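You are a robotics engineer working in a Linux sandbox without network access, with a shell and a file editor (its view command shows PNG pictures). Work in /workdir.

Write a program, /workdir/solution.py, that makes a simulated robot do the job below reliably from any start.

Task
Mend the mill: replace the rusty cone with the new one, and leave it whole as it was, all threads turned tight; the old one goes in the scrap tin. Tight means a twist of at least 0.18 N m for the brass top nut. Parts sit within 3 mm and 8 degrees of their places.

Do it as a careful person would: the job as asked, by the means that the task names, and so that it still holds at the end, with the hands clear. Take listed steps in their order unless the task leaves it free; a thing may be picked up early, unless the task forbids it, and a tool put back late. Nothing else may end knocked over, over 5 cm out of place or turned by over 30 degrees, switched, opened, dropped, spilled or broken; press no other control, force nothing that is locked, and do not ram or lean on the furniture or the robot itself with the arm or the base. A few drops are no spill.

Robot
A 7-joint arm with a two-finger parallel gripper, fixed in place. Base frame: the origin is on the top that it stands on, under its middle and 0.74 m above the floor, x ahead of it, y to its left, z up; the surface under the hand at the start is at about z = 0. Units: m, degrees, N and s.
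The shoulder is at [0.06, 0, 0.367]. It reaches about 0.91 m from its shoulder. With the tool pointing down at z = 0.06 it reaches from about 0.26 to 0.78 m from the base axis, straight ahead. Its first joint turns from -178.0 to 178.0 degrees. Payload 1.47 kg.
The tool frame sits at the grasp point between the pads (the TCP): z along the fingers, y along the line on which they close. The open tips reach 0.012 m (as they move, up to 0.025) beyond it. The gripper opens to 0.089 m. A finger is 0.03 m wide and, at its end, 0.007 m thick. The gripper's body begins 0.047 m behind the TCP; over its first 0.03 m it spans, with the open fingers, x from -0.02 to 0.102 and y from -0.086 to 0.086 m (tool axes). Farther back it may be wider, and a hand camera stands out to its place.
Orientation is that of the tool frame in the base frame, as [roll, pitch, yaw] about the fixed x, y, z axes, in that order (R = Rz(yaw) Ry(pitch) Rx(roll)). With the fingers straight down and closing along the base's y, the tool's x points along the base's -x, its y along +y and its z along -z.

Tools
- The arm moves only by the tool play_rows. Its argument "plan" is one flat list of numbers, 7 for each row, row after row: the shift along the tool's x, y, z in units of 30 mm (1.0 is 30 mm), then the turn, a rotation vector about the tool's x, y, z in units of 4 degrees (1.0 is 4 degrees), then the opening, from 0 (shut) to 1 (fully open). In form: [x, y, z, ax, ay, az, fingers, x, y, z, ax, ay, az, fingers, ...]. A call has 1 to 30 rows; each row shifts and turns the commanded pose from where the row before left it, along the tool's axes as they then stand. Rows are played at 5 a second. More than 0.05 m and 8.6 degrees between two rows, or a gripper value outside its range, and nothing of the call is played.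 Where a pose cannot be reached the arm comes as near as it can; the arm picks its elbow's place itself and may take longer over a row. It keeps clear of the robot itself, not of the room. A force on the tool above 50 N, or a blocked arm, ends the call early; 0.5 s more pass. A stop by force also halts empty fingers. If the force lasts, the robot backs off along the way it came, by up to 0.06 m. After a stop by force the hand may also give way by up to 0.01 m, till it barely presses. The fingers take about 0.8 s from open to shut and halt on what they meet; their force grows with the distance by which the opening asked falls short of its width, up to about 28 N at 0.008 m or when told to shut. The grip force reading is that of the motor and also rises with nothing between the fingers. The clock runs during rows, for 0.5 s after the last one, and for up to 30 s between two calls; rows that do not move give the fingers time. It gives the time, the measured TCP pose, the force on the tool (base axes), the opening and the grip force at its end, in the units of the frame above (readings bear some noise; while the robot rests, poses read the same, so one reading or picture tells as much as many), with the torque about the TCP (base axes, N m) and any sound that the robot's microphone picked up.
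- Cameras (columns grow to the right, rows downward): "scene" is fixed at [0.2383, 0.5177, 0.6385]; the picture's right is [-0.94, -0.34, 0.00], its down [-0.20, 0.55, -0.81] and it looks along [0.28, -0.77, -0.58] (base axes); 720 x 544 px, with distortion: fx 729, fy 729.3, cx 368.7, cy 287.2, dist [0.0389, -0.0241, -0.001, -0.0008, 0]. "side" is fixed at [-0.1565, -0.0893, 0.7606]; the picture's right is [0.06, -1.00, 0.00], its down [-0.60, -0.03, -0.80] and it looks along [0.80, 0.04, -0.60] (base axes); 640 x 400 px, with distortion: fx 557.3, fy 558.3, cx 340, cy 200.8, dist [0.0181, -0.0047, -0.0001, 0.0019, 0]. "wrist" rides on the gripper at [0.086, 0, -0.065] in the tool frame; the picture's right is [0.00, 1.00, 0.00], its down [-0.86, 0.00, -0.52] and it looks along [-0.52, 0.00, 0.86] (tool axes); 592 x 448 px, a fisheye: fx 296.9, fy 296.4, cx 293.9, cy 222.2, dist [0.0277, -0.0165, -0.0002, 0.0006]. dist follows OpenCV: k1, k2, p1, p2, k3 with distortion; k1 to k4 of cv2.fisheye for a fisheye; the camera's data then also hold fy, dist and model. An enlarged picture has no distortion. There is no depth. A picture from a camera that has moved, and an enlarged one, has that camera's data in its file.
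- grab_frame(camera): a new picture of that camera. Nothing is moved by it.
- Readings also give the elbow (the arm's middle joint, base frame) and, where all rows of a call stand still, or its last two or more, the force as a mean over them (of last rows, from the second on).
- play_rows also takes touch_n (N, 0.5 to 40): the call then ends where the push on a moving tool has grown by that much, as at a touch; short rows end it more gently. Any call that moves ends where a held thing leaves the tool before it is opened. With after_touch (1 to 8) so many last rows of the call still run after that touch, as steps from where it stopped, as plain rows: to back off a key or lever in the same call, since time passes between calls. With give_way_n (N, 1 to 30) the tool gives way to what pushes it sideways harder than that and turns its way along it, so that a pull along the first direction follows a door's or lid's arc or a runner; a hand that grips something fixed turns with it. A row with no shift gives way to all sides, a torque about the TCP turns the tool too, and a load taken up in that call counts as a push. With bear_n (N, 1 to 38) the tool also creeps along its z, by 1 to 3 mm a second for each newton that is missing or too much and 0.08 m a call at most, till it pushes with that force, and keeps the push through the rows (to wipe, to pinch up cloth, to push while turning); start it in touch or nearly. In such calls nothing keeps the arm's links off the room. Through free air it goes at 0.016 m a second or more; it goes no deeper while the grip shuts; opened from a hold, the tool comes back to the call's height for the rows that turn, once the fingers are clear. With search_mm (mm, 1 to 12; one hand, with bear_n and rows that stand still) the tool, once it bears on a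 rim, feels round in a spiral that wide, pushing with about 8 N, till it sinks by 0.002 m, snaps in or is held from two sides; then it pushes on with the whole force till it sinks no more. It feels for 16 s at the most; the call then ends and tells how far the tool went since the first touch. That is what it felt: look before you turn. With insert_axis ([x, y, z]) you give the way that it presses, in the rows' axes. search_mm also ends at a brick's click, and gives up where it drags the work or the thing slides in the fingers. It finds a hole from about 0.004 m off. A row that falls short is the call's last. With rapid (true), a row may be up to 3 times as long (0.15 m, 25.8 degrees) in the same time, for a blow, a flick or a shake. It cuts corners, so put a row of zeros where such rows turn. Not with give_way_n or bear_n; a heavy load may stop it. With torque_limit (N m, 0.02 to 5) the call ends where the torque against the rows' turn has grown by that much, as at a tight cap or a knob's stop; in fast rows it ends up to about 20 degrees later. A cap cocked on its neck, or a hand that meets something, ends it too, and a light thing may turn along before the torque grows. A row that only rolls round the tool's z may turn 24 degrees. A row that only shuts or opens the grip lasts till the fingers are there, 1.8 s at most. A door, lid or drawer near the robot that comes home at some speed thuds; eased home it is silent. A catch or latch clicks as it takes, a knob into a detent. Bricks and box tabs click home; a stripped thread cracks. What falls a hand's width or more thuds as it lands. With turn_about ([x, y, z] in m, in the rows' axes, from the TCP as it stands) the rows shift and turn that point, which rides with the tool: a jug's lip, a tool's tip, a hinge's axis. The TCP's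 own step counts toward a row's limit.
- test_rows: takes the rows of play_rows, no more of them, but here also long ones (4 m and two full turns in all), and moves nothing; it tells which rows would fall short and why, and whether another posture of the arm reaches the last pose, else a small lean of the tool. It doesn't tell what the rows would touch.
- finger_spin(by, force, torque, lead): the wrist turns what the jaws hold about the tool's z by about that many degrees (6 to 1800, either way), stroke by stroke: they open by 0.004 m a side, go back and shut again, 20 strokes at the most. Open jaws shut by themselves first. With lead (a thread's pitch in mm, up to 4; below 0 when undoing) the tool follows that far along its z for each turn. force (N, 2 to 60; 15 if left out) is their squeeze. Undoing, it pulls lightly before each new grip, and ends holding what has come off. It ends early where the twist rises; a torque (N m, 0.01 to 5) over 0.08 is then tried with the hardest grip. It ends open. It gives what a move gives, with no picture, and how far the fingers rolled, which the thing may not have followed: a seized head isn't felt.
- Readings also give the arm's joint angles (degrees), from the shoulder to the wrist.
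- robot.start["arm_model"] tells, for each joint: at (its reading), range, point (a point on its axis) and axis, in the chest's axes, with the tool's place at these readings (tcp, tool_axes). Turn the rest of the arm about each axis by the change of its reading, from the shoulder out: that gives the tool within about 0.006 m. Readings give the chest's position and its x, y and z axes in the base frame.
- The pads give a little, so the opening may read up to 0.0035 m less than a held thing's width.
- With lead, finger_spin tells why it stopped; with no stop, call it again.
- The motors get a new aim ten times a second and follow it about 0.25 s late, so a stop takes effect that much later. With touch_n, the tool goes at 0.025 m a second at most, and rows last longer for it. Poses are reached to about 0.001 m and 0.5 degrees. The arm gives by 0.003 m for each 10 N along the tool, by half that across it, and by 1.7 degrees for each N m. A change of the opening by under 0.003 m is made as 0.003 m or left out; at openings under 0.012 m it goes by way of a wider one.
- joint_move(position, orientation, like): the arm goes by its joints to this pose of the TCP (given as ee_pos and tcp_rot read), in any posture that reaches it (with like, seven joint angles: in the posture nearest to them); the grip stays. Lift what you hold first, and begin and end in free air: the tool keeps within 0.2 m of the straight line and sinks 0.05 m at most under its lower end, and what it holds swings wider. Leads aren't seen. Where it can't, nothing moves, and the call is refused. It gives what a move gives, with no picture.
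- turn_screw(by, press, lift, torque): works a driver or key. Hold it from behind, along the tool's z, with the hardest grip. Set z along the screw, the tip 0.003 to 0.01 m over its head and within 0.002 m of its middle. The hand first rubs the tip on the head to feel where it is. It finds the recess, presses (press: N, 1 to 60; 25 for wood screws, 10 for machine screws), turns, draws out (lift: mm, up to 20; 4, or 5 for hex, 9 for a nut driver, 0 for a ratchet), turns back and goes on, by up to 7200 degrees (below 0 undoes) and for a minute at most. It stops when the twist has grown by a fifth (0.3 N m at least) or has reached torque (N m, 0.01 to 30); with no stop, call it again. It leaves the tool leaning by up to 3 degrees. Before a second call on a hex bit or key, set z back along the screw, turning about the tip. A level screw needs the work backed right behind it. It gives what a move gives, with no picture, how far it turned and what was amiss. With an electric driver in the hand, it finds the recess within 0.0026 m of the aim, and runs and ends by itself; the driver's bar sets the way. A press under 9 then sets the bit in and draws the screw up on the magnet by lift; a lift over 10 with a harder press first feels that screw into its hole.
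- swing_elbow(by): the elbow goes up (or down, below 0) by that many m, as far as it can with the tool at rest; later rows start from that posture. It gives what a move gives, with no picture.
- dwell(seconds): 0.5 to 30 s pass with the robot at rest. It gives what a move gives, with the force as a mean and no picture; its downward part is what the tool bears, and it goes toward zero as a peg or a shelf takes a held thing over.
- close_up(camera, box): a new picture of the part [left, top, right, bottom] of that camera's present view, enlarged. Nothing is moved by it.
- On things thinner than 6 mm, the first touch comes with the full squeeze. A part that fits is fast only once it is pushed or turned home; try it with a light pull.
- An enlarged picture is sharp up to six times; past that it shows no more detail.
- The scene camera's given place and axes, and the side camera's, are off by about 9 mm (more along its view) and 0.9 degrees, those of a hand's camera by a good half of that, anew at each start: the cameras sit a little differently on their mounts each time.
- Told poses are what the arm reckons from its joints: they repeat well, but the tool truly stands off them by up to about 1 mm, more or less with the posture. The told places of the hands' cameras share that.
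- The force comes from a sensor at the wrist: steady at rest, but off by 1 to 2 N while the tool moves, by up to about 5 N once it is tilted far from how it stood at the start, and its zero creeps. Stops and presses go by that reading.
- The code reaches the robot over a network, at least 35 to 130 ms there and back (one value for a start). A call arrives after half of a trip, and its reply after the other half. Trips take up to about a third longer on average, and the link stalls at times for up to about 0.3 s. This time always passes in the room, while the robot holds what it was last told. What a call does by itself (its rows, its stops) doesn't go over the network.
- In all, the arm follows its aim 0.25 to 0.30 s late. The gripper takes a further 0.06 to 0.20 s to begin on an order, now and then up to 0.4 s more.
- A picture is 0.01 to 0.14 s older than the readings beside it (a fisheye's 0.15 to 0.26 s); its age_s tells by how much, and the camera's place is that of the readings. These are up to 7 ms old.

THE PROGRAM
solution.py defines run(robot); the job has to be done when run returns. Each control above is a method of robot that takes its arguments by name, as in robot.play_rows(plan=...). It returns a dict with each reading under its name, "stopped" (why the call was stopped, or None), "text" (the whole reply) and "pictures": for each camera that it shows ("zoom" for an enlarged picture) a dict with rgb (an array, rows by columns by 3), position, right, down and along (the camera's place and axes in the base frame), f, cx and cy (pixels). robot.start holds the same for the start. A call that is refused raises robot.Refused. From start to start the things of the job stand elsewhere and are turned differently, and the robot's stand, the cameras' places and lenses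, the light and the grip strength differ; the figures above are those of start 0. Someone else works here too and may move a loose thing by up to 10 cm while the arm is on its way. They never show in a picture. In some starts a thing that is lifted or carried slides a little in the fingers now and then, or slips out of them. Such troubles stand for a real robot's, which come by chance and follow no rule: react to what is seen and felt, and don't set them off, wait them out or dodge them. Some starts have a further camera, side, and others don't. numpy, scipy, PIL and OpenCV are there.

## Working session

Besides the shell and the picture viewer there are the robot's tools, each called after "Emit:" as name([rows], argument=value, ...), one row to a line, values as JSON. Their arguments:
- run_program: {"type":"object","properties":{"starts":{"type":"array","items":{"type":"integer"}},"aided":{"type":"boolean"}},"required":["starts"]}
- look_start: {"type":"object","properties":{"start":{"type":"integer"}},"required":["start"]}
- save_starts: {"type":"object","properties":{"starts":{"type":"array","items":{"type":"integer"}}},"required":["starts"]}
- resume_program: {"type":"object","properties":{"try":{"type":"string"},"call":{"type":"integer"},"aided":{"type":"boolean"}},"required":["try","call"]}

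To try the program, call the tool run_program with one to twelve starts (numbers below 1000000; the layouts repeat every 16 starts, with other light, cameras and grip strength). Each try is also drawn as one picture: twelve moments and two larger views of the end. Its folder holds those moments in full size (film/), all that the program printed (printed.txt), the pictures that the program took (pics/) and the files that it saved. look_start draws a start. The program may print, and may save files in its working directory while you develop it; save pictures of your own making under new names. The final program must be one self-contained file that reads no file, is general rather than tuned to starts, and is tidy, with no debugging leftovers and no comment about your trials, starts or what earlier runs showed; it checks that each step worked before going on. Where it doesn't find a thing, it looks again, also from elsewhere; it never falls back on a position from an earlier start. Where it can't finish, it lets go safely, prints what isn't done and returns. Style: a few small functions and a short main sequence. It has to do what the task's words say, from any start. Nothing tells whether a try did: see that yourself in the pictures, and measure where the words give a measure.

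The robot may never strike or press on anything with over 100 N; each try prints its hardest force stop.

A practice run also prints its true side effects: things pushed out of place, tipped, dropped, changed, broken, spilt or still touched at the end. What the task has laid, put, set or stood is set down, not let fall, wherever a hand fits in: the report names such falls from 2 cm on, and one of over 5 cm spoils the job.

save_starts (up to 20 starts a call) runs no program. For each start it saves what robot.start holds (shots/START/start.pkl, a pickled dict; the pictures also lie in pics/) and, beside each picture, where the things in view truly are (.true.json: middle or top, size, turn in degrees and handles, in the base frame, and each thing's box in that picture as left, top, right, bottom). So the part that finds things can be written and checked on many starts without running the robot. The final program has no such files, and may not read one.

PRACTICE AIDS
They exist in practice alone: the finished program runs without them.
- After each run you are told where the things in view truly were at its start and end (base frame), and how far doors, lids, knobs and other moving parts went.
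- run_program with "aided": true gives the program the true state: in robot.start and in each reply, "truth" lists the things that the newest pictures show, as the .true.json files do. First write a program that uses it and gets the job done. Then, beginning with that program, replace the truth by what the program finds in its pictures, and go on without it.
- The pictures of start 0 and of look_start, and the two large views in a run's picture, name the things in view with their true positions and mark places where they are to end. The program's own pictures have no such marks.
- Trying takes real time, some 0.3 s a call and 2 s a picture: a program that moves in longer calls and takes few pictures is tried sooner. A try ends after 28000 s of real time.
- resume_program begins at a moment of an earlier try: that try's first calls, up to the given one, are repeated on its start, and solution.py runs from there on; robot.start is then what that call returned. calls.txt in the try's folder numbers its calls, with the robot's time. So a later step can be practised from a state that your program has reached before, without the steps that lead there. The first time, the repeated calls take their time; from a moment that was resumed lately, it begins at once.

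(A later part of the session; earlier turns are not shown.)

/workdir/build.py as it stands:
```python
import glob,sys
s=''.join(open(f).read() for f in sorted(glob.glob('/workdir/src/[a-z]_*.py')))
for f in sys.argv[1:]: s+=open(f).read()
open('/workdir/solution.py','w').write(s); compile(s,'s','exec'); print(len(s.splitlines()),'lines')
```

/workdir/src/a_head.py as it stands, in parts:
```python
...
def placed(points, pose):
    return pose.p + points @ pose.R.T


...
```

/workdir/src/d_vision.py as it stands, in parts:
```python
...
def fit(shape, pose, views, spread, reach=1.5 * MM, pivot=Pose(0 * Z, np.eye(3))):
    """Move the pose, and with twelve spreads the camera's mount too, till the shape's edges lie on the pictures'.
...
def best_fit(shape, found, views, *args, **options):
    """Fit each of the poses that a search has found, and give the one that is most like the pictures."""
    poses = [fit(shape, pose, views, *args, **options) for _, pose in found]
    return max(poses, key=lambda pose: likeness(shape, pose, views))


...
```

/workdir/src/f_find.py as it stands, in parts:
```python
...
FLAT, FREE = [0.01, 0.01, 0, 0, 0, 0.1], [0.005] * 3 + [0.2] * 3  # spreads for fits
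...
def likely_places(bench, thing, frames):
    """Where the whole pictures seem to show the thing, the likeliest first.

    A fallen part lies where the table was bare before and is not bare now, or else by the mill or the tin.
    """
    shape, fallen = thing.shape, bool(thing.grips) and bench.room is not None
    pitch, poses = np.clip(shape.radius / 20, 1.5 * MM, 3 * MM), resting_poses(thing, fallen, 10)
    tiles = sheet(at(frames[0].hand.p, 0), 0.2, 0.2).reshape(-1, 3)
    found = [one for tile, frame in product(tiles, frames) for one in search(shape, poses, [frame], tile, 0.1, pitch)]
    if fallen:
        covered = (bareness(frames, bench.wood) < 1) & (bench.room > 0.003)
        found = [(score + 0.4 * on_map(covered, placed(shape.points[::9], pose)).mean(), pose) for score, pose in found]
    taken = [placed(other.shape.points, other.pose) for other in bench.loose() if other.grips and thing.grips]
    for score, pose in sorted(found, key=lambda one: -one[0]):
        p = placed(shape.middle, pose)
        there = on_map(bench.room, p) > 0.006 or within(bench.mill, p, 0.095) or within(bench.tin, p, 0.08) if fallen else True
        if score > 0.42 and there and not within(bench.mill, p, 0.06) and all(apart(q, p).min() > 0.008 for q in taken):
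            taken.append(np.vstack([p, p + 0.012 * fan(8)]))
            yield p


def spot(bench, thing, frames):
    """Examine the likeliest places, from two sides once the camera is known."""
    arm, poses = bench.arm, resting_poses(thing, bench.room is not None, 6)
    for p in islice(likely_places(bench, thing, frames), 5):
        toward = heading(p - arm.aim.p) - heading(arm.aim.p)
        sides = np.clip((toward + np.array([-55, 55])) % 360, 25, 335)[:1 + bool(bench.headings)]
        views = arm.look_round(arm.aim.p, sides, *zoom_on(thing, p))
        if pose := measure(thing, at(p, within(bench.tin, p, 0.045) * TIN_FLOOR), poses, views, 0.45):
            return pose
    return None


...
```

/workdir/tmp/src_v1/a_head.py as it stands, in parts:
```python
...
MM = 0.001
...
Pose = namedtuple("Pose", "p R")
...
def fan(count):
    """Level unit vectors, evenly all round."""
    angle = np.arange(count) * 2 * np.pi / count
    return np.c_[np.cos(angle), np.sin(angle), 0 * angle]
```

```bash
cd /workdir && cat src/d_vision.py src/e_arm.py
```

```text
# ---------------------------------------------------------------- finding shapes in pictures

class View:
    """A picture of the hand's camera. mount: shift and turn of the camera off its told place, in the tool's axes."""

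    def __init__(self, picture, hand, mount):
        self.picture, self.hand, self.mount = picture, hand, mount
        self.tone, self.blurred = np.log(picture["rgb"].astype(np.float32) + 30), {}

    @property
    def eye(self):
        return self.picture["position"] + self.hand.R @ self.mount[:3]

    def pixels(self, points):
        cam = self.picture
        axes = Rotation.from_rotvec(self.hand.R @ self.mount[3:]).apply([cam["right"], cam["down"], cam["along"]])
        x, y, z = np.moveaxis((points - self.eye) @ axes.T, -1, 0)
        if cam.get("model") == "fisheye":
            r = np.hypot(x, y) + 1e-9
            angle = np.arctan2(r, z)
            scale = angle * np.polyval([*cam["dist"][::-1], 1], np.minimum(angle, 1.4) ** 2) / r
        else:
            scale = 1 / np.maximum(z, 1e-3)
        return np.float32(np.stack([cam["f"] * x * scale + cam["cx"], cam.get("fy", cam["f"]) * y * scale + cam["cy"]], -1))

    def sample(self, points, pitch):
        """The picture's tone at a sheet of points that lie pitch apart; NaN outside the picture."""
        blur = max(0.6, round(0.5 * pitch * self.picture["f"] / np.linalg.norm(points.mean((0, 1)) - self.eye), 1))
        if blur not in self.blurred:
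            self.blurred[blur] = cv2.GaussianBlur(self.tone, (0, 0), blur)
        return cv2.remap(self.blurred[blur], self.pixels(points), None, cv2.INTER_LINEAR, borderValue=(np.nan,) * 3)


def sheet(centre, half, pitch):
    """A level square of points round the centre, indexed by x and y."""
    line = np.arange(-round(half / pitch), round(half / pitch) + 1) * pitch
    return centre + line[:, None, None] * X + line[None, :, None] * Y


def grain(view, grid, pitch):
    """How the edges run on a level sheet: doubled angles of the gradient, as complex numbers up to 1."""
    tone = view.sample(grid, pitch)
    gx, gy = (np.nan_to_num(cv2.Sobel(tone, -1, 1 - k, k)) / 8 for k in (1, 0))
    xx, yy, xy = (np.einsum("ijk,ijk->ij", a, b) for a, b in ((gx, gx), (gy, gy), (gx, gy)))
    return (xx - yy + 2j * xy) / (xx + yy + 3 * 0.02 ** 2)


def evenly(normals):
    """Weights that give each direction of edge about the same say, so that a few long lines prove little."""
    bins = (heading(normals.T) // 30 % 6).astype(int)
    weights = 1 / (np.bincount(bins)[bins] + 0.03 * len(bins))
    return weights / weights.sum()


def search(shape, poses, views, centre, half, pitch):
    """Slide each pose, given from the centre, over a level square; gives (score, pose), the best first."""
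    size, layers, found = 2 * round(half / pitch) + 1, {}, []
    margin = int((shape.radius + max(apart(placed(shape.middle, pose), 0 * Z) for pose in poses)) / pitch) + 3
    places = sheet(centre, half, pitch)
    for pose in poses:
        total = np.zeros((size, size), np.float32)
        for view in views:
            points, normals = shape.edges(Pose(centre + pose.p, pose.R), view.eye, most=400)
            levels = np.round(points[:, 2] / (2 * pitch))
            ray = view.eye - points
            points = points + ray * ((levels * 2 * pitch - points[:, 2]) / ray[:, 2])[:, None]
            cells = np.clip(np.round((points - centre)[:, :2] / pitch), -margin, margin).astype(int) + margin
            turns = np.exp(-2j * np.radians(heading(normals.T))) * evenly(normals) / len(views)
            for level, (i, j), way in zip(levels.tolist(), cells.tolist(), turns.tolist()):
                if (view, level) not in layers:
                    grid = sheet(at(centre, level * 2 * pitch), (size // 2 + margin) * pitch, pitch)
                    layers[view, level] = grain(view, grid, pitch)
                total += (layers[view, level][i:i + size, j:j + size] * way).real
        peaks = total == ndimage.maximum_filter(total, int(0.03 / pitch))
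        found += [(total[peaks][k], Pose(places[peaks][k] + pose.p, pose.R)) for k in np.argsort(-total[peaks])[:3]]
    return sorted(found, key=lambda one: -one[0])


def offsets(shape, pose, view, reach):
    """For each edge point of the shape, how far along its normal the picture's edge lies, and how clear it is."""
    points, normals = shape.edges(pose, view.eye)
    steps = np.linspace(-reach, reach, 17)
    tone = view.sample(points[:, None] + normals[:, None] * steps[:, None], reach / 4)
    slope = np.sqrt(np.mean((tone[:, 2:] - tone[:, :-2]) ** 2, -1))
    shown = np.isfinite(slope).all(1)
    points, normals, slope = points[shown], normals[shown], slope[shown]
    peak = (slope[:, 1:-1] >= slope[:, :-2]) & (slope[:, 1:-1] >= slope[:, 2:])
    merit = peak * np.sqrt(slope[:, 1:-1]) * np.exp(-(steps[2:-2] / reach) ** 2 * 2)
    k, row = merit.argmax(1), np.arange(len(points))
    a, b, c = slope[row, k], slope[row, k + 1], slope[row, k + 2]
    offset = steps[k + 2] + np.clip((c - a) / (4 * b - 2 * a - 2 * c + 1e-9), -0.5, 0.5) * reach / 8
    return points, normals, offset, peak[row, k] * b ** 2 / (b ** 2 + 0.03 ** 2)


def fit(shape, pose, views, spread, reach=1.5 * MM, pivot=Pose(0 * Z, np.eye(3))):
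    """Move the pose, and with twelve spreads the camera's mount too, till the shape's edges lie on the pictures'.

    spread: by how much each shift (m) and turn (rad) may be off. pivot: the point in the shape that
    it turns about, and the axes of the spread.
    """
    stiffness = np.maximum(np.pad(spread, (0, 12 - len(spread))), 1e-7) ** -2.0
    total, axes = np.zeros(12), pivot.R
    for width in reach * np.array([1, 1, 0.7, 0.5, 0.5]):
        centre, found = placed(pivot.p, pose), []
        for view in views:
            points, normals, offset, clear = offsets(shape, pose, view, width)
            found.append(np.c_[normals @ axes, np.cross(points - centre, normals) @ axes, -normals @ view.hand.R,
                               np.cross(normals, points - view.eye) @ view.hand.R, offset, clear])
        rows, (offset, clear) = np.vstack(found)[:, :12], np.vstack(found)[:, 12:].T
        step = np.zeros(12)
        for _ in range(5):
            weighted = rows.T * clear * width ** 2 / (width ** 2 + 4 * (offset - rows @ step) ** 2) ** 2
            step = np.linalg.solve(weighted @ rows + np.diag(stiffness), weighted @ offset - stiffness * total)
        total += step
        R = Rotation.from_rotvec(axes @ step[3:6]).as_matrix() @ pose.R
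        pose = Pose(centre + axes @ step[:3] - R @ pivot.p, R)
        views[0].mount += step[6:]
    return pose


def likeness(shape, pose, views):
    """How well the pictures' edges run along the shape's: 0 by chance, 1 at best."""
    scores = []
    for view in views:
        points, normals = shape.edges(pose, view.eye)
        ways = np.stack([normals, np.cross(normals, unit(view.eye - points))], 1) * 0.5 * MM
        slopes = view.sample(points[:, None] + ways, 0.6 * MM) - view.sample(points[:, None] - ways, 0.6 * MM)
        across, along = np.mean(slopes ** 2, -1).T
        score, weights = (across - along) / (across + along + 0.02 ** 2), evenly(normals)
        scores.append(np.nansum(score * weights) / max(np.isfinite(score) @ weights, 0.7))
    return np.mean(scores)


def best_fit(shape, found, views, *args, **options):
    """Fit each of the poses that a search has found, and give the one that is most like the pictures."""
    poses = [fit(shape, pose, views, *args, **options) for _, pose in found]
    return max(poses, key=lambda pose: likeness(shape, pose, views))


def tints(view, points, pitch=MM):
    """The colours at a sheet of points, whatever their brightness: log of red to green and of green to blue."""
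    return -np.diff(np.nan_to_num(view.sample(points, pitch)))


# ---------------------------------------------------------------- the arm

TRAVEL = 0.25  # the tool's height at which a held part passes over everything
WIDEST = 0.089
SHOULDER = np.array([0.06, 0, 0.367])


def down(yaw, lean=0.0):
    """Tool axes with the fingers down and the camera looking along yaw; a lean below 0 raises the camera."""
    return turn(Z, yaw) @ turn(Y, -lean) @ np.diag([-1.0, 1, -1])


def overhead(p, by, height=TRAVEL):
    """The tool over the point, with the camera looking so many degrees to the left of outward."""
    return Pose(at(p, height), down(heading(p) + by))


def yaw_of(hand):
    return heading(hand.R[:, 1]) - 90


def twist(p, yaw):
    """About how far the last joint stands from the middle of its range, with the tool so placed."""
    return abs(wrap(yaw - heading(p) - 180))


def in_reach(hand):
    x, y, z = (hand.p - SHOULDER) @ hand.R
    return np.hypot(np.hypot(x, y) - 0.076, z - 0.247) < 0.643


def pulled_in(hand):
    """The pose, brought toward the robot till the arm reaches it."""
    while not in_reach(hand):
        hand = Pose(hand.p + 0.002 * unit(at(SHOULDER - hand.p, 0)), hand.R)
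    return hand


class Arm:
    def __init__(self, robot):
        self.robot, self.reply, self.mount = robot, robot.start, np.zeros(6)
        self.aim, self.opening = self.pose, WIDEST
        self.lens = self.look()

    @property
    def pose(self):
        angles = Rotation.from_euler("xyz", self.reply["tcp_rot"], degrees=True)
        return Pose(np.array(self.reply["ee_pos"]), angles.as_matrix())

    @property
    def gripping(self):
        return self.reply["grasp_force"] > 5 and self.reply["grip_width"] > 0.008

    def call(self, control, **args):
        """Run a control of the robot; gives why it stopped, if it did."""
        self.reply = getattr(self.robot, control)(**args)
        stopped = self.reply["stopped"] or ""
        if stopped or control in ("finger_spin", "joint_move") or "bear_n" in args:
            self.aim = self.pose
        if "left the tool" in stopped:
            raise Trouble("the part slipped out of the fingers")
        return stopped

    def move(self, *poses, rest=1, **args):
        """Go straight through the poses; gives whether a touch that was asked for ended the move."""
        rows, fingers = [], self.opening / WIDEST
        for goal in poses:
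            shift, swing = chain(inverse(self.aim), goal)
            swing = Rotation.from_matrix(swing).as_rotvec(degrees=True)
            count = int(max(np.linalg.norm(shift) / 0.035, np.linalg.norm(swing) / 8)) + 1
            rows += [[*shift @ turn(swing, k / count) / count / 0.03, *swing / count / 4, fingers] for k in range(count)]
            self.aim = goal
        rows += [[0] * 6 + [fingers]] * rest
        for first in range(0, len(rows), 30):
            stopped = self.call("play_rows", plan=np.ravel(rows[first:first + 30]).tolist(), **args)
            if stopped and args:
                return True
            if stopped:
                raise Trouble(f"the arm was stopped: {stopped}")
        miss = chain(inverse(self.aim), self.pose)
        if np.linalg.norm(miss.p) > 0.006 or np.trace(miss.R) < 2.995:
            self.aim = self.pose
            raise Trouble("the arm did not get where it was sent")
        return False

    def shift(self, by, **args):
        return self.move(Pose(self.aim.p + by, self.aim.R), **args)

    def grip(self, opening):
        self.opening = opening
        self.move(rest=2)

    def settle(self, goal):
        """Go to the pose and make up for the error in landing there."""
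        self.move(goal)
        for _ in range(2):
            if apart(goal.p, self.pose.p) > 0.8 * MM:
                self.shift(0.6 * (goal.p - self.pose.p))

    def travel(self, goal):
        """Up, round the base and down to the pose, turning the way that the last joint has room for."""
        start, yaw = self.aim, yaw_of(self.aim)
        up, over = (at(p, max(p[2], TRAVEL)) for p in (start.p, goal.p))
        sweep = wrap(heading(over) - heading(up))
        joint = self.reply["joint angles"][6] + sweep
        by = joint - wrap(joint + yaw - yaw_of(goal))
        across = [Pose(turn(Z, sweep * share) @ (up + (over @ turn(Z, sweep) - up) * share), down(yaw + by * share))
                  for share in np.linspace(0, 1, 4)]
        self.move(*map(pulled_in, [Pose(up, start.R), *across, Pose(over, goal.R)]))
        if goal.p[2] < TRAVEL:
            self.move(pulled_in(goal))

    def go(self, goal):
        """Straight to a pose that is close by, else over the top."""
        near = apart(goal.p, self.aim.p) < 0.02 and np.trace(goal.R.T @ self.aim.R) > 2.8
        self.move(pulled_in(goal)) if near else self.travel(goal)

    def look(self, point=None, radius=None):
        """A new picture of the hand's camera, enlarged round the point if a radius is given."""
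        if radius is None:
            return View(self.robot.grab_frame(camera="wrist")["pictures"]["wrist"], self.pose, self.mount)
        point = placed(point, chain(self.lens.hand, inverse(self.pose)))
        size = np.array(self.lens.tone.shape[1::-1])
        half = np.clip(radius * self.lens.picture["f"] / np.linalg.norm(point - self.lens.eye), 49, 200)
        centre = np.clip(self.lens.pixels(point), half, size - half)
        reply = self.robot.close_up(camera="wrist", box=[int(v) for v in (*centre - half, *centre + half)])
        return View(reply["pictures"]["zoom"], self.pose, self.mount)

    def look_round(self, p, sides, point=None, radius=None):
        """Pictures with the tool at p and the camera on several sides."""
        views = []
        for by in sides:
            self.go(overhead(p, by, p[2]))
            views.append(self.look(point, radius))
        return views
```

```bash
cd /workdir && cat src/f_find.py
```

```text
# ---------------------------------------------------------------- the things on the bench

FLAT, FREE = [0.01, 0.01, 0, 0, 0, 0.1], [0.005] * 3 + [0.2] * 3  # spreads for fits
SHAFT_TIP, TIN_FLOOR, LOOKOUT = 0.161, 0.004, 0.36
MAP_PITCH = 0.004
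MAP = sheet(0 * Z, 0.9, MAP_PITCH)


@dataclass(eq=False)
class Thing:
    name: str
    shape: Shape
    mark: tuple  # x, y, z and radius (mm) of a ring on which it shows its tint
    tint: tuple
    period: int = 1  # the turn after which it looks the same
    grips: tuple = ()  # (point, width) in mm, the best first
    rests: tuple = ()  # (axis, degrees): the ways in which it may lie after a fall
    seat: float = 0.0  # its height on the shaft
    swing: int = 0  # how far it may tip between the pads
    pose: Pose = None

    @property
    def middle(self):
        return placed(self.shape.middle, self.pose)


class Bench:
    """What is known of the work."""

    def __init__(self, robot):
        self.arm = Arm(robot)
        cone = dict(grips=[((0, 0, 40), 18)], rests=[(Y, 97), (Y, 180)], seat=0.086, swing=12)
        self.mill = Thing("mill", CAPPED_MILL, (0, 0, 103, 34), (0.05, 0.05), 90)
        self.tin = Thing("scrap tin", TIN, (0, 0, 4, 32), (0.05, 0.1), 90)
        self.old = Thing("rusty cone", CONE, (0, 0, 25, 4), (0.55, 0.33), **cone)
        self.new = Thing("new cone", CONE, (0, 0, 25, 4), (0.2, 0.22), **cone)
        self.crank = Thing("crank", CRANK, (66, 0, 22, 6), (0.75, 0.1), 360, [((0, 0, 6.5), 24), ((66, 0, 23), 24)],
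                           [(X, 80), (X, -80), (Y, -163)], 0.138, 24)
        self.nut = Thing("top nut", NUT, (0, 0, 10, 7), (0.25, 0.8), 1, [((0, 0, 7), 26)], [(Y, 90), (Y, 146), (Y, 180)], 0.151)
        self.things = [self.mill, self.tin, self.new, self.old, self.crank, self.nut]
        self.stack = [self.old, self.crank, self.nut]  # the parts on the shaft, from below
        self.held = self.in_hand = self.pinch = None  # the part in the fingers, its pose in the tool, the point gripped
        self.headings = None  # of the mill and its crank, as they were found
        self.frames, self.room, self.wood = [], None, None

    def loose(self):
        """The things that stand or lie by themselves at a known place."""
        return [thing for thing in self.things if thing.pose and thing is not self.held and thing not in self.stack]

    def missing(self):
        return [thing for thing in self.things if not thing.pose and thing not in self.stack]


def recognised(thing, pose, views, least=0.33):
    mark = placed((thing.mark[:3] + thing.mark[3] * fan(16)) * MM, pose)
    tint = np.median([tints(view, mark[None]) for view in views], axis=(0, 1, 2))
    return likeness(thing.shape, pose, views) > least and np.linalg.norm(tint - thing.tint) < 0.35


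def within(thing, p, half):
    """Whether the point is over the square round the thing's middle."""
    return thing.pose is not None and abs(placed(p, inverse(thing.pose))[:2]).max() < half


def zoom_on(thing, middle):
    return middle, min(thing.shape.radius, 0.07) + 0.018


def measure(thing, centre, poses, views, least):
    """Fit the thing near the centre, in one of the poses given from there; None if it isn't there."""
    shape, pitch = thing.shape, np.clip(thing.shape.radius / 40, MM, 2 * MM)
    found = search(shape, poses, views, centre, 0.018, pitch)[:3 * len(views)]
    pose = best_fit(shape, found, views, FLAT, 1.5 * pitch)
    if len(views) > 1 and tilt(pose) > 15:
        pose = fit(shape, best_fit(shape, found, views, FREE, 3 * MM), views, FREE)
    return pose if recognised(thing, pose, views, least) else None


def resting_poses(thing, fallen, step):
    poses = []
    for axis, degrees in [(Z, 0), *(thing.rests if fallen else ())]:
        for yaw in range(0, 360 if degrees % 180 else thing.period, step):
            p, R = about(thing.shape.middle, turn(Z, yaw) @ turn(axis, degrees))
            poses.append(Pose(at(p, -(thing.shape.points @ R[2]).min() if degrees else 0), R))
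    return poses


def likely_places(bench, thing, frames):
    """Where the whole pictures seem to show the thing, the likeliest first.

    A fallen part lies where the table was bare before and is not bare now, or else by the mill or the tin.
    """
    shape, fallen = thing.shape, bool(thing.grips) and bench.room is not None
    pitch, poses = np.clip(shape.radius / 20, 1.5 * MM, 3 * MM), resting_poses(thing, fallen, 10)
    tiles = sheet(at(frames[0].hand.p, 0), 0.2, 0.2).reshape(-1, 3)
    found = [one for tile, frame in product(tiles, frames) for one in search(shape, poses, [frame], tile, 0.1, pitch)]
    if fallen:
        covered = (bareness(frames, bench.wood) < 1) & (bench.room > 0.003)
        found = [(score + 0.4 * on_map(covered, placed(shape.points[::9], pose)).mean(), pose) for score, pose in found]
    taken = [placed(other.shape.points, other.pose) for other in bench.loose() if other.grips and thing.grips]
    for score, pose in sorted(found, key=lambda one: -one[0]):
        p = placed(shape.middle, pose)
        there = on_map(bench.room, p) > 0.006 or within(bench.mill, p, 0.095) or within(bench.tin, p, 0.08) if fallen else True
        if score > 0.42 and there and not within(bench.mill, p, 0.06) and all(apart(q, p).min() > 0.008 for q in taken):
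            taken.append(p + 0.012 * fan(8) * np.array([[0], [1], [1], [1], [1], [1], [1], [1]]))
            yield p


def spot(bench, thing, frames):
    """Examine the likeliest places, from two sides once the camera is known."""
    arm, poses = bench.arm, resting_poses(thing, bench.room is not None, 6)
    for p in islice(likely_places(bench, thing, frames), 3):
        toward = heading(p - arm.aim.p) - heading(arm.aim.p)
        sides = np.clip((toward + np.array([-55, 55])) % 360, 25, 335)[:1 + bool(bench.headings)]
        views = arm.look_round(arm.aim.p, sides, *zoom_on(thing, p))
        if pose := measure(thing, at(p, within(bench.tin, p, 0.045) * TIN_FLOOR), poses, views, 0.45):
            return pose
    return None


def rummage(bench, part):
    """Look for a fallen part on the mill: back on the shaft, or lying any way in the hopper."""
    views = view_shaft(bench, 150, 270, 50)
    if pose := see_on_shaft(bench, part, views, least=0.45):
        bench.stack.append(part)
        return pose
    axis, mark = bench.mill.pose.p, np.array(part.mark[:3]) * MM
    if part.shape is CONE:
        centres, half = [at(axis, z) for z in np.arange(0.094, 0.135, 0.005)], 0.05
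    else:
        space = np.array([sheet(at(axis, z), 0.09, 2 * MM) for z in np.arange(0.085, 0.18, 2 * MM)])
        off = [[np.linalg.norm(tints(view, level) - part.tint, axis=-1) for level in space] for view in views]
        match = ndimage.gaussian_filter(np.sum(np.array(off) < 0.27, 0, float), 3)
        centres, half = [space.reshape(-1, 3)[match.argmax()]], 4 * MM
    poses = [about(mark, turn(Z, yaw) @ turn(Y, lean) @ turn(Z, roll)) for lean in range(0, 181, 15)
             for yaw in np.linspace(0, 360, int(24 * np.sin(np.radians(lean))) + 1, endpoint=False)
             for roll in range(0, part.period, 12)]
    found = [one for centre in centres for one in search(part.shape, poses, views, centre, half, 2 * MM)[:12]]
    pose = best_fit(part.shape, sorted(found, key=lambda one: -one[0])[:12], views, FREE, 3 * MM)
    pose = fit(part.shape, pose, views, FREE)
    return pose if recognised(part, pose, views, 0.3) else None


def survey(bench, thing):
    """Find the thing: round the hand, on the mill if it is a part, then from further lookouts."""
    arm, here = bench.arm, bench.arm.pose.p
    middle = heading(bench.mill.pose.p if bench.mill.pose else here)
    lookouts = [np.clip(apart(here, 0 * Z), 0.45, 0.62) * unit(at(here, 0))]
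    lookouts += [turn(Z, middle + by) @ X * reach for by, reach in ((-25, 0.6), (25, 0.5), (-50, 0.5), (50, 0.5))]
    places = [at(p, LOOKOUT) for p in lookouts]
    if thing.grips and bench.room is not None:
        places.insert(int(apart(here, bench.mill.pose.p) > 0.15), None)
    for p in places:
        if p is None:
            thing.pose = rummage(bench, thing)
        else:
            if bench.room is not None or not bench.frames or apart(p, bench.frames[-1].hand.p) > 0.01:
                bench.frames = bench.frames[-9:] + arm.look_round(p, (60, 180, 300))
            thing.pose = spot(bench, thing, bench.frames[-3:])
        if thing.pose:
            return
    raise Trouble(f"the {thing.name} is nowhere to be seen")


def locate(bench, thing, hand_for):
    """Look at the thing till two looks agree. hand_for gives the tool's pose to look from."""
    for _ in range(6):
        if not thing.pose:
            survey(bench, thing)
        before = thing.middle
        bench.arm.go(hand_for())
        poses = [about(thing.shape.middle, turn(Z, yaw) @ thing.pose.R) for yaw in (0, -4, 4, -8, 8)]
        thing.pose = measure(thing, before, poses, [bench.arm.look(*zoom_on(thing, before))], 0.33)
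        if thing.pose and apart(thing.middle, before) < 3 * MM:
            return
    raise Trouble(f"the {thing.name} does not stay put")


def see_mill(bench, yaw=None):
    """Measure the mill from above; from aside, at the yaw given, while a held part is in the way."""
    def hand_for():
        hand = overhead(bench.mill.pose.p, 150)
        if yaw is None:
            return hand
        side = down(yaw)[:, 1]
        return Pose(hand.p - (0.12 if bench.held is bench.crank else 0.07) * side * np.sign(side @ hand.p), down(yaw))
    bench.mill.shape = CAPPED_MILL if bench.nut in bench.stack else MILL
    locate(bench, bench.mill, hand_for)


def view_shaft(bench, *sides):
    """Measure the mill, then take pictures of its top from several sides."""
    see_mill(bench)
    axis = bench.mill.pose.p
    return bench.arm.look_round(at(axis, TRAVEL), sides, at(axis, 0.135), 0.09)


def see_on_shaft(bench, part, views, least=0.3):
    """Measure how high on the shaft the part is, and how a crank is turned and sags; None if it isn't there."""
    free, hub = part is bench.crank, Pose(6.5 * MM * Z, np.eye(3))
    poses = [about(hub.p, turn(Z, yaw) @ turn(Y, sag), hub.p + (part.seat + rise * MM) * Z)
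             for rise, yaw, sag in product(range(0, 13, 2), range(0, part.period, 5), (0, 7) if free else (0,))]
    found = search(part.shape, poses, views, bench.mill.pose.p, 0, MM)[:4]
    pose = best_fit(part.shape, found, views, [MM / 10, MM / 10, 3 * MM, *[0.1 * free] * 3], pivot=hub)
    return pose if likeness(part.shape, pose, views) > least else None


def calibrate(bench):
    """Learn how the camera sits on the hand, by viewing the mill from all round."""
    arm, mill, views, poses = bench.arm, bench.mill, [], []
    for by, height in (60, 0.33), (150, 0.24), (240, 0.27):
        arm.travel(overhead(mill.pose.p, by, height))
        views.append(arm.look(at(mill.pose.p, 0.12), 0.085))
        guesses = [Pose(z * MM * Z, mill.pose.R) for z in range(-16, 17, 4)]
        pose = search(mill.shape, guesses, views[-1:], mill.pose.p, 0.03, 1.5 * MM)[0][1]
        poses.append(fit(mill.shape, pose, views[-1:], [0.01, 0.01, 0.01, 0, 0, 0.1], 3 * MM))
    rows = np.vstack([np.c_[X, Y, -view.hand.R] for view in views])
    x, y, *arm.mount[:3] = np.linalg.lstsq(rows, np.concatenate([pose.p for pose in poses]), rcond=None)[0]
    mill.pose = Pose(np.array([x, y, 0]), poses[-1].R)
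    for reach in 3 * MM, 1.5 * MM:
        mill.pose = fit(mill.shape, mill.pose, views, FLAT + [0.005] * 3 + [0.01] * 3, reach)
    crank = all(recognised(mill, mill.pose, [view], 0.45) for view in views) and see_on_shaft(bench, bench.crank, views)
    if not crank:
        arm.mount[:], mill.pose = 0, None
        raise Trouble("the mill was not seen clearly")
    bench.headings = heading(mill.pose.R[:, 0]), heading(crank.R[:, 0])


def bareness(frames, wood):
    """For each cell of the map, how many cells far the pictures show bare wood all round it."""
    room = np.zeros(MAP.shape[:2])
    for frame in frames:
        tone = frame.sample(MAP, MAP_PITCH / 2)
        steep = np.linalg.norm(np.gradient(tone, axis=(0, 1)), axis=0).max(-1)
        bare = (np.linalg.norm(np.diff(tone) - wood, axis=-1) < 0.2) & (steep < 0.13)
        room = np.maximum(room, ndimage.distance_transform_edt(bare))
    return room


def map_table(bench):
    """Note for each place how far bare table reaches all round it; below 0 where something else is."""
    by_things = np.any([abs(apart(MAP, thing.pose.p) - 0.09) < 0.02 for thing in (bench.tin, bench.new)], axis=0)
    bench.wood = np.nanmedian(np.diff([frame.sample(MAP, MAP_PITCH / 2)[by_things] for frame in bench.frames]), axis=(0, 1))
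    room = bareness(bench.frames, bench.wood)
    patches = ndimage.label(room >= 6)[0]
    table = ndimage.distance_transform_edt(~np.isin(patches, patches[by_things & (patches > 0)])) <= 6
    room = np.where(table, room, -ndimage.distance_transform_edt(~table)) * MAP_PITCH
    bench.room = np.where(apart(MAP, bench.new.pose.p) < 0.035, np.maximum(room, 0.01), room)


def on_map(values, points):
    cells = np.clip(np.round((points - MAP[0, 0])[..., :2] / MAP_PITCH).astype(int), 0, len(MAP) - 1)
    return values[cells[..., 0], cells[..., 1]]
```

```bash
cd /workdir && cat src/g_grasp.py src/h_job.py
```

```text
# ---------------------------------------------------------------- picking up and setting down

SLACK = 0.016  # how much wider than a part the fingers open
OUTLINE = np.array([(105, 0, -47), (0, 60, -40), (0, -60, -40), (-62, 0, -80), (0, 0, -150), (0, 0, -230)]) * MM


def hand_boxes(opening):
    """Fingers, links, body and camera, each as (x from, x to, |y| from, |y| to, z up to) in the tool's axes."""
    h = opening / 2 / MM
    return MM * np.array([(-15, 15, h, h + 8, 24.5), (-15, 15, h, h + 16, 4), (-15, 15, h, h + 28, -10), (-15, 15, h, h + 42, -40),
                          (-38, 38, 0, 53, -47), (-62, 0, 0, 25, -80), (0, 105, 0, 18, -47)])


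def hand_depth(R, opening):
    """How far the hand reaches below the tool's point."""
    boxes = hand_boxes(opening)
    return -(R[2, 0] * boxes[:, :2] + R[2, 2] * boxes[:, 4:]).min()


def clearance(points, hand, opening):
    """How near the hand comes to the points on its way in along the fingers."""
    x, y, z = placed(points, inverse(hand)).T[:, :, None]
    x0, x1, y0, y1, z1 = hand_boxes(opening).T
    gaps = np.maximum([np.maximum(x0 - x, x - x1), np.maximum(y0 - abs(y), abs(y) - y1), z - z1], 0)
    return np.sqrt((gaps ** 2).sum(0).min(initial=1))


def obstacles(bench, part, p):
    """Points on the other things near p."""
    poses = [(thing, thing.pose) for thing in bench.loose()] + [(thing, seat_of(bench, thing)) for thing in bench.stack]
    points = np.vstack([placed(thing.shape.points, pose) for thing, pose in poses if thing is not part])
    return points[apart(points, p) < 0.3]


def seat_of(bench, part):
    mill, crank = bench.headings
    turned = wrap(4 * (heading(bench.mill.pose.R[:, 0]) - mill)) / 4
    return Pose(at(bench.mill.pose.p, part.seat), turn(Z, crank + turned))


def ease(bench, hand, opening, points):
    """How well the hand fits at this pose, in mm of clearance or the like; None where it doesn't."""
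    if not in_reach(hand) or twist(hand.p, yaw_of(hand)) > 135 or (gap := clearance(points, hand, opening)) < MM:
        return None
    outline = placed(OUTLINE, hand)
    crowding = np.maximum(0.04 - on_map(bench.room, outline), 0) @ (outline[:, 2] < 0.14)
    return (min(gap, 0.02) - crowding / 4) / MM


def lean_in(in_hand):
    """By how much a held part's axis leans toward the camera."""
    return np.degrees(np.arctan2(in_hand.R[0, 2], -in_hand.R[2, 2]))


def on_mill(part):
    return part.middle[2] > 0.07


def grasp_ways(bench, part):
    """The (yaw, lean, offset across the pads, depth in the fingers) worth trying."""
    R, crank = part.pose.R, part is bench.crank
    if tilt(part.pose) < 15 and (part in bench.stack or not on_mill(part)):
        leans = [0] if in_reach(overhead(part.middle, 180, 0.22)) else [0, -7, -13, -25]
        return product(heading(R[:, 0]) + np.arange(0, 360, 180 if crank else 15), leans, [0], [12 if part.shape is CONE else 20])
    anyhow = on_mill(part) or abs(R[2, 2]) > 0.97
    yaws = heading(R[:, 2]) + np.arange(0, 360, 15 if anyhow else 180)
    return product(yaws, range(-20, 26, 9 if anyhow else 5), range(-10, 11, 5), range(12, 21, 2))


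def plan_grasp(bench, part):
    """The best (tool pose, point gripped, width) to take the part by, as nearly along its axis as can be; or None."""
    pose, options = part.pose, []
    points, own = obstacles(bench, part, pose.p), placed(part.shape.points, pose)
    floor = TIN_FLOOR * within(bench.tin, part.middle, 0.045)
    for (rank, (point, width)), (yaw, lean, side, depth) in product(enumerate(part.grips), grasp_ways(bench, part)):
        point, width, R = np.array(point) * MM, width * MM, down(yaw, lean)
        hand = about(np.array([side, 0, depth]) * MM, R, placed(point, pose))
        if hand.p[2] - hand_depth(R, width + SLACK) > floor + 1.5 * MM:
            left = lean_in(chain(inverse(hand), pose))
            cost = abs(lean) / 5 if part is bench.old else max(left, -3 * left) / 2
            cost += depth + abs(side) + 50 * rank + twist(hand.p, yaw) / 40 + 100 * (R[:, 1] @ pose.R[:, 2]) ** 2
            options.append((cost - 15 * (part is bench.crank and R[:, 0] @ pose.R[:, 0] > 0.9), hand, point, width))
    best, choice = -np.inf, None
    for cost, hand, point, width in sorted(options, key=lambda option: option[0]):
        if 20 - cost > best and clearance(own, hand, width + 3 * MM) > 0:
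            worth = ease(bench, hand, width + SLACK, points)
            if worth is not None and worth - cost > best:
                best, choice = worth - cost, (hand, point, width)
    return choice


def reach_for(bench, part):
    """Bring the open fingers round the part; gives the point that they will grip, and its width."""
    def short_of(hand):
        return Pose(hand.p - 0.05 * hand.R[:, 2], hand.R)

    def hand_for():
        plan[:] = plan_grasp(bench, part) or []
        if not plan:
            part.pose = None
            raise Trouble(f"the fingers cannot get at the {part.name}")
        arm.opening = plan[2] + SLACK
        return short_of(plan[0])
    arm, plan = bench.arm, []
    if not on_mill(part):
        locate(bench, part, lambda: Pose(at(part.middle, TRAVEL), down(yaw_of(hand_for()))))
        locate(bench, part, hand_for)
    arm.go(hand_for())
    if arm.move(plan[0], touch_n=6):
        arm.move(short_of(plan[0]))
        part.pose = None
        raise Trouble(f"the fingers met something on their way to the {part.name}")
    return plan[1:]


def take_hold(bench, part, point):
    """Note how the gripped part sits in the hand, and lift it clear."""
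    arm = bench.arm
    in_hand = chain(inverse(arm.pose), part.pose)
    bench.held, bench.pinch, bench.in_hand = part, point, Pose(in_hand.p - placed(point, in_hand)[1] * Y, in_hand.R)
    lift = SHAFT_TIP + 0.005 - part.pose.p[2] if part in bench.stack else 0.03
    if part in bench.stack:
        bench.stack.remove(part)
    if arm.shift(-lift * arm.aim.R[:, 2], touch_n=15):
        raise Trouble(f"the {part.name} does not come free")


def pick_up(bench, part):
    if bench.held is not part:
        point, width = reach_for(bench, part)
        bench.arm.grip(0)
        if not bench.arm.gripping or abs(bench.arm.reply["grip_width"] - width) > 0.008:
            let_go(bench, width + SLACK)
            part.pose = None
            raise Trouble(f"the fingers did not get the {part.name}")
        take_hold(bench, part, point)


def see_held(bench):
    """Measure how far the held part has slid down or turned between the pads; gives whether that was clear."""
    arm, part = bench.arm, bench.held
    if not arm.gripping:
        raise Trouble(f"the {part.name} is no longer in the fingers")
    hand = arm.pose
    guess = chain(hand, bench.in_hand)
    view, pinch = arm.look(placed(part.shape.middle, guess), part.shape.radius + 0.012), placed(bench.pinch, guess)
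    guesses = [about(bench.pinch, turn(hand.R[:, 1], swing) @ guess.R @ turn(Z, yaw), pinch - slide * MM * Z) for slide, swing, yaw
               in product(range(-2, 13), range(-part.swing, part.swing + 1, 4), (-4, 0, 4) if part is bench.crank else (0,))]
    pose = max(guesses, key=lambda pose: likeness(part.shape, pose, [view]))
    pose = fit(part.shape, pose, [view], [0, 0, 0.003, 0, part.swing / 120, 0.1], pivot=Pose(bench.pinch, hand.R))
    if clear := likeness(part.shape, pose, [view]) > 0.3:
        bench.in_hand = chain(inverse(hand), pose)
    return clear


def free_places(bench):
    """The best few places on the bare table to put a part, near the mill but not too near."""
    places = MAP[::4, ::4].reshape(-1, 3)
    room = np.minimum(on_map(bench.room, places), 0.1)
    for thing in bench.loose():
        room = np.minimum(room, apart(places, thing.middle) - min(thing.shape.radius, 0.09))
    worth = room - 0.1 * apart(places, bench.mill.pose.p) - np.maximum(abs(apart(places, 0 * Z) - 0.51) - 0.13, 0)
    return places[np.argsort(-worth)[:40:3]]


def plan_set_down(bench, places, erect):
    """The tool's pose for setting the held part on the handiest of the places, upright if asked for."""
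    arm, part, options = bench.arm, bench.held, []
    opening = arm.reply["grip_width"] + SLACK
    lean = np.clip(-lean_in(bench.in_hand), -60, 20) * erect
    for (rank, place), by in product(enumerate(places), (70, 90, 110, 250, 270, 290)):
        R = down(heading(place) + by, lean)
        body = placed(part.shape.points, chain(Pose(0 * Z, R), bench.in_hand))
        hand = Pose(place - at(body.mean(0), min(body[:, 2].min(), -hand_depth(R, opening))), R)
        worth = ease(bench, Pose(hand.p + 2 * MM * Z, R), opening, obstacles(bench, part, place))
        if worth is not None:
            options.append((worth - rank / 2 - abs(wrap(yaw_of(hand) - yaw_of(arm.aim))) / 60, hand))
    if not options:
        raise Trouble(f"there is no room to put down the {part.name}")
    return max(options, key=lambda option: option[0])[1]


def set_down(bench, places, erect=True):
    """Lower the held part till it touches, let go, and see where it is."""
    arm, part = bench.arm, bench.held
    arm.travel(Pose(at(places[0], TRAVEL), down(yaw_of(plan_set_down(bench, places, erect)))))
    drop = 0.03 if see_held(bench) else 0.08
    hand = plan_set_down(bench, places, erect)
    arm.travel(Pose(hand.p + drop * Z, hand.R))
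    if not arm.shift(-(drop + 0.015) * Z, touch_n=3):
        raise Trouble(f"the {part.name} did not come down on anything")
    pose = chain(arm.pose, bench.in_hand)
    upright = Pose(at(pose.p, places[0][2]), turn(Z, heading(pose.R[:, 0])))
    part.pose = upright if tilt(pose) < 30 else None if erect else pose
    let_go(bench, arm.reply["grip_width"] + SLACK)
    locate(bench, part, lambda: Pose(at(part.middle, TRAVEL), down(yaw_of(hand))))


def let_go(bench, opening):
    bench.held = None
    bench.arm.grip(opening)
    bench.arm.shift(-0.05 * bench.arm.aim.R[:, 2])


# ---------------------------------------------------------------- the job

PITCH = 1.25  # of the nut's thread, in mm
TIGHT = 0.27  # N m


def get_ready(bench):
    """Find the things, learn the camera and map the table."""
    if not bench.frames:
        p = bench.arm.pose.p
        way = heading(p)
        bench.arm.call("joint_move", position=at(0.5 * unit(at(p, 0)), max(p[2], 0.38)).tolist(),
                       orientation=[180, 0, wrap(way + 240)], like=[way, -10, 0, 120, 0, 70, 120])
    while bench.missing():
        survey(bench, bench.missing()[0])
        if not bench.headings:
            calibrate(bench)
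    if bench.room is None:
        map_table(bench)


def find_on_shaft(bench, part):
    part.pose = see_on_shaft(bench, part, view_shaft(bench, 150, 60))
    if not part.pose:
        bench.stack.remove(part)
        raise Trouble(f"the {part.name} is not on the shaft")


def unscrew(bench):
    arm, nut = bench.arm, bench.nut
    point, _ = reach_for(bench, nut)
    hand, rise = arm.aim, 0
    for _ in range(6):
        arm.call("finger_spin", by=-900, force=30, lead=-PITCH)
        rise = min(rise - arm.reply["fingers rolled"] / 360 * PITCH * MM, SHAFT_TIP - 0.002 - nut.pose.p[2])
        if arm.gripping:
            arm.opening = 0
            nut.pose = Pose(nut.pose.p + (arm.pose.p[2] - hand.p[2]) * Z, nut.pose.R)
            return take_hold(bench, nut, point)
        arm.move(Pose(hand.p + rise * Z, down(yaw_of(arm.pose))))
    raise Trouble("the top nut does not come off")


def take(bench, part):
    """Have the part in the hand, from the shaft or from where it is."""
    if part in bench.stack:
        find_on_shaft(bench, part)
    unscrew(bench) if part in bench.stack and part is bench.nut else pick_up(bench, part)


def put_aside(bench, part):
    take(bench, part)
    set_down(bench, free_places(bench))


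def strip(bench, count):
    """Take parts off the shaft till so many are left."""
    while len(bench.stack) > count:
        put_aside(bench, bench.stack[-1])


def clear_mill(bench):
    """Take off a part that has fallen on the mill; what is in the way on the shaft comes off first."""
    for part in [thing for thing in bench.loose() if thing.grips and on_mill(thing)]:
        while bench.stack and on_mill(part) and not plan_grasp(bench, part):
            strip(bench, len(bench.stack) - 1)
            part.pose = None
            survey(bench, part)
        put_aside(bench, part)


def scrap(bench, part):
    """Put the part in the tin."""
    take(bench, part)
    see_tin(bench)
    set_down(bench, [at(bench.tin.pose.p, TIN_FLOOR)], erect=False)
    check_tin(bench)


def see_tin(bench):
    locate(bench, bench.tin, lambda: overhead(bench.tin.pose.p, 110))


def scrapped(bench):
    return bench.old in bench.loose() and within(bench.tin, bench.old.middle, 0.04)


def check_tin(bench):
    see_tin(bench)
    locate(bench, bench.old, lambda: overhead(bench.old.middle, 110))
    if not scrapped(bench):
        raise Trouble("the rusty cone is not in the tin")


def over_shaft(bench, part, height):
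    """The tool's pose that holds the part upright over the shaft, a crank turned as it was."""
    goal = Pose(at(bench.mill.pose.p, height), seat_of(bench, part).R)
    if part is not bench.crank:
        goal = Pose(goal.p, turn(Z, heading(goal.p) + 150 - yaw_of(chain(goal, inverse(bench.in_hand)))) @ goal.R)
    return chain(goal, inverse(bench.in_hand))


def fetch(bench, part):
    """Have the part in the hand so that it can go on the shaft; one that lies is stood up first."""
    for _ in range(4):
        pick_up(bench, part)
        hand = over_shaft(bench, part, SHAFT_TIP)
        if tilt(part.pose) < 15 and tilt(hand) > (165 if part is bench.new else 178) and not bench.pinch[0] and twist(hand.p, yaw_of(hand)) < 140:
            return
        set_down(bench, free_places(bench))
    raise Trouble(f"the {part.name} could not be stood up")


def lower_on_shaft(bench, part, rest):
    """Lower the held part over the shaft till it is at the height given; gives whether it got there."""
    arm = bench.arm
    see_mill(bench, yaw_of(over_shaft(bench, part, SHAFT_TIP)))
    arm.travel(over_shaft(bench, part, SHAFT_TIP + 0.025))
    if not see_held(bench):
        return False
    arm.settle(over_shaft(bench, part, SHAFT_TIP + 0.005))
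    for _ in range(3):
        arm.shift((rest - 0.004 - chain(arm.pose, bench.in_hand).p[2]) * Z, touch_n=6)
        if chain(arm.pose, bench.in_hand).p[2] < rest + 1.5 * MM:
            return True
        arm.move(rest=5, bear_n=8, search_mm=3)
        see_held(bench)
    return False


def put_on(bench, part):
    """Put the part on the shaft, and see that it sits there. The nut stays between the fingers."""
    if part in bench.stack:
        return
    fetch(bench, part)
    if not lower_on_shaft(bench, part, SHAFT_TIP - 0.0025 if part is bench.nut else part.seat):
        raise Trouble(f"the {part.name} did not go on the shaft")
    bench.stack.append(part)
    if part is not bench.nut:
        let_go(bench, bench.arm.reply["grip_width"] + SLACK)
        check_seat(bench, part)


def tighten(bench):
    arm, nut = bench.arm, bench.nut
    if bench.held is not nut:
        find_on_shaft(bench, nut)
        reach_for(bench, nut)
    bench.held = None
    for _ in range(4):
        if stopped := arm.call("finger_spin", by=900, force=30, lead=PITCH, torque=TIGHT):
            break
    let_go(bench, 0.026 + SLACK)
    check_seat(bench, nut)
    if "torque asked for" not in stopped:
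        raise Trouble("the top nut did not get tight")


def check_seat(bench, part):
    """A part that isn't down on its seat, or not turned as it was, is taken off again."""
    find_on_shaft(bench, part)
    off = chain(inverse(seat_of(bench, part)), part.pose)
    if off.p[2] > 3 * MM or part is bench.crank and abs(heading(off.R[:, 0])) > 7:
        strip(bench, bench.stack.index(part))
        raise Trouble(f"the {part.name} did not sit in its place")


def mend(bench):
    get_ready(bench)
    clear_mill(bench)
    if not scrapped(bench):
        strip(bench, int(bench.old in bench.stack))
        scrap(bench, bench.old)
    for part in bench.new, bench.crank, bench.nut:
        put_on(bench, part)
    tighten(bench)
    check_seat(bench, bench.crank)
    check_tin(bench)


def back_off(bench):
    """After a trouble: go up, and put down a part that is still in the fingers."""
    arm = bench.arm
    arm.call("dwell", seconds=2)
    if bench.held and not arm.gripping:
        bench.held.pose, bench.held = None, None
    arm.move(pulled_in(Pose(at(arm.aim.p, max(arm.aim.p[2], TRAVEL)), arm.aim.R)))
    if bench.held:
        set_down(bench, free_places(bench))
    arm.grip(WIDEST)


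def run(robot):
    bench = Bench(robot)
    for attempt in range(12):
        try:
            if attempt:
                back_off(bench)
            mend(bench)
            return
        except (Trouble, robot.Refused) as trouble:
            print("Trouble:", trouble)
```

```bash
cd /workdir && python3 - <<'E'
import re
p='src/f_find.py'; s=open(p).read()
s=s.replace("islice(likely_places(bench, thing, frames), 3)","islice(likely_places(bench, thing, frames), 5)")
s=s.replace("""            taken.append(p + 0.012 * fan(8) * np.array([[0], [1], [1], [1], [1], [1], [1], [1]]))
""","""            taken.append(np.vstack([p, p + 0.012 * fan(8)]))
""")
s=s.replace("""        pose = fit(shape, best_fit(shape, found, views, FREE, 3 * MM), views, FREE)
    return""","""        pose = fit(shape, best_fit(shape, found, views, FREE, 3 * MM), views, FREE)
        pose = Pose(pose.p + (centre[2] - placed(shape.points, pose)[:, 2].min()) * Z, pose.R)
    return""")
open(p,'w').write(s)
E
grep -n "measure(" src/*.py; cat tmp/stat.py; cat tmp/drop.py; cat tmp/p1.py
```

```text
src/f_find.py:69:def measure(thing, centre, poses, views, least):
src/f_find.py:117:        if pose := measure(thing, at(p, within(bench.tin, p, 0.045) * TIN_FLOOR), poses, views, 0.45):
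src/f_find.py:174:        thing.pose = measure(thing, before, poses, [bench.arm.look(*zoom_on(thing, before))], 0.33)
import re,sys,glob,numpy as np,collections
S=collections.defaultdict(list)
for f in sum([glob.glob(f'/workdir/runs/{p}/trace.txt') for p in sys.argv[1:]],[]):
    for l in open(f):
        m=re.match(r'\s+recognised (.*) (True|False) like (\S+) tint \[(.*?)\].* t(\S+) err \[(.*?)\]',l)
        if m:
            e=np.array(m[6].split(),float); t=np.array(m[4].split(),float)
            S[m[1],'true ' if np.hypot(*e[:2])<12 else 'false'].append((float(m[3]),*t))
        m=re.match(r'\s+(see_on_shaft|see_held) (.*?) (?:True |False )?like (\S+) .*err \[(.*?)\]',l)
        if m:
            e=np.array(m[4].split(),float); S[m[2],m[1]].append((float(m[3]),np.hypot(*e[:2]),abs(e[2])))
np.set_printoptions(precision=2,suppress=True)
for k in sorted(S):
    a=np.array(S[k]); q=lambda c,p:np.percentile(a[:,c],p)
    print(f'{k[0]:11s}{k[1]:13s}n{len(a):4d} like',q(0,[0,5,50,95,100]),q(1,[0,50,100]),q(2,[0,50,100]))

# ---- emulated drops
_D = dict(left=None, n=0, rng=None)
_th = take_hold
def take_hold(bench, part, point):
    if _D['rng'] is None: _D['rng'] = np.random.default_rng(int(abs(bench.arm.robot.start['ee_pos'][1]) * 1e4) + SEED)
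    g = _D['rng']
    _D['left'] = None
    if _D['n'] < MAXD and g.random() < PD.get(part.name, 0) and not _D.get('skip'):
        _D['left'] = int(g.choice(ROWS)); _D['n'] += 1
    _D['skip'] = False
    return _th(bench, part, point)
_call = Arm.call
def _dropping(s, control, **a):
    if control == 'play_rows' and _D['left'] is not None and s.opening == 0:
        rows = np.reshape(a['plan'], (-1, 7))
        if len(rows) > _D['left']:
            rows = np.vstack([rows[:_D['left']], [[0]*6 + [0.6]] * 2, [[0]*7] * 2]); _D['left'] = None; _D['skip'] = True
            s.reply = s.robot.play_rows(plan=rows.ravel().tolist()); s.aim = s.pose
            _t('!! EMULATED DROP')
            raise Trouble("the part slipped out of the fingers")
        _D['left'] -= len(rows)
    return _call(s, control, **a)
Arm.call = _dropping
SEED, MAXD, PD, ROWS = 1, 3, {"top nut": .6, "crank": .4, "rusty cone": .5, "new cone": .6}, [3, 4, 5, 7, 9, 11, 13]
```

```bash
cd /workdir && python3 build.py tmp/foot.py
```

```text
1162 lines
```

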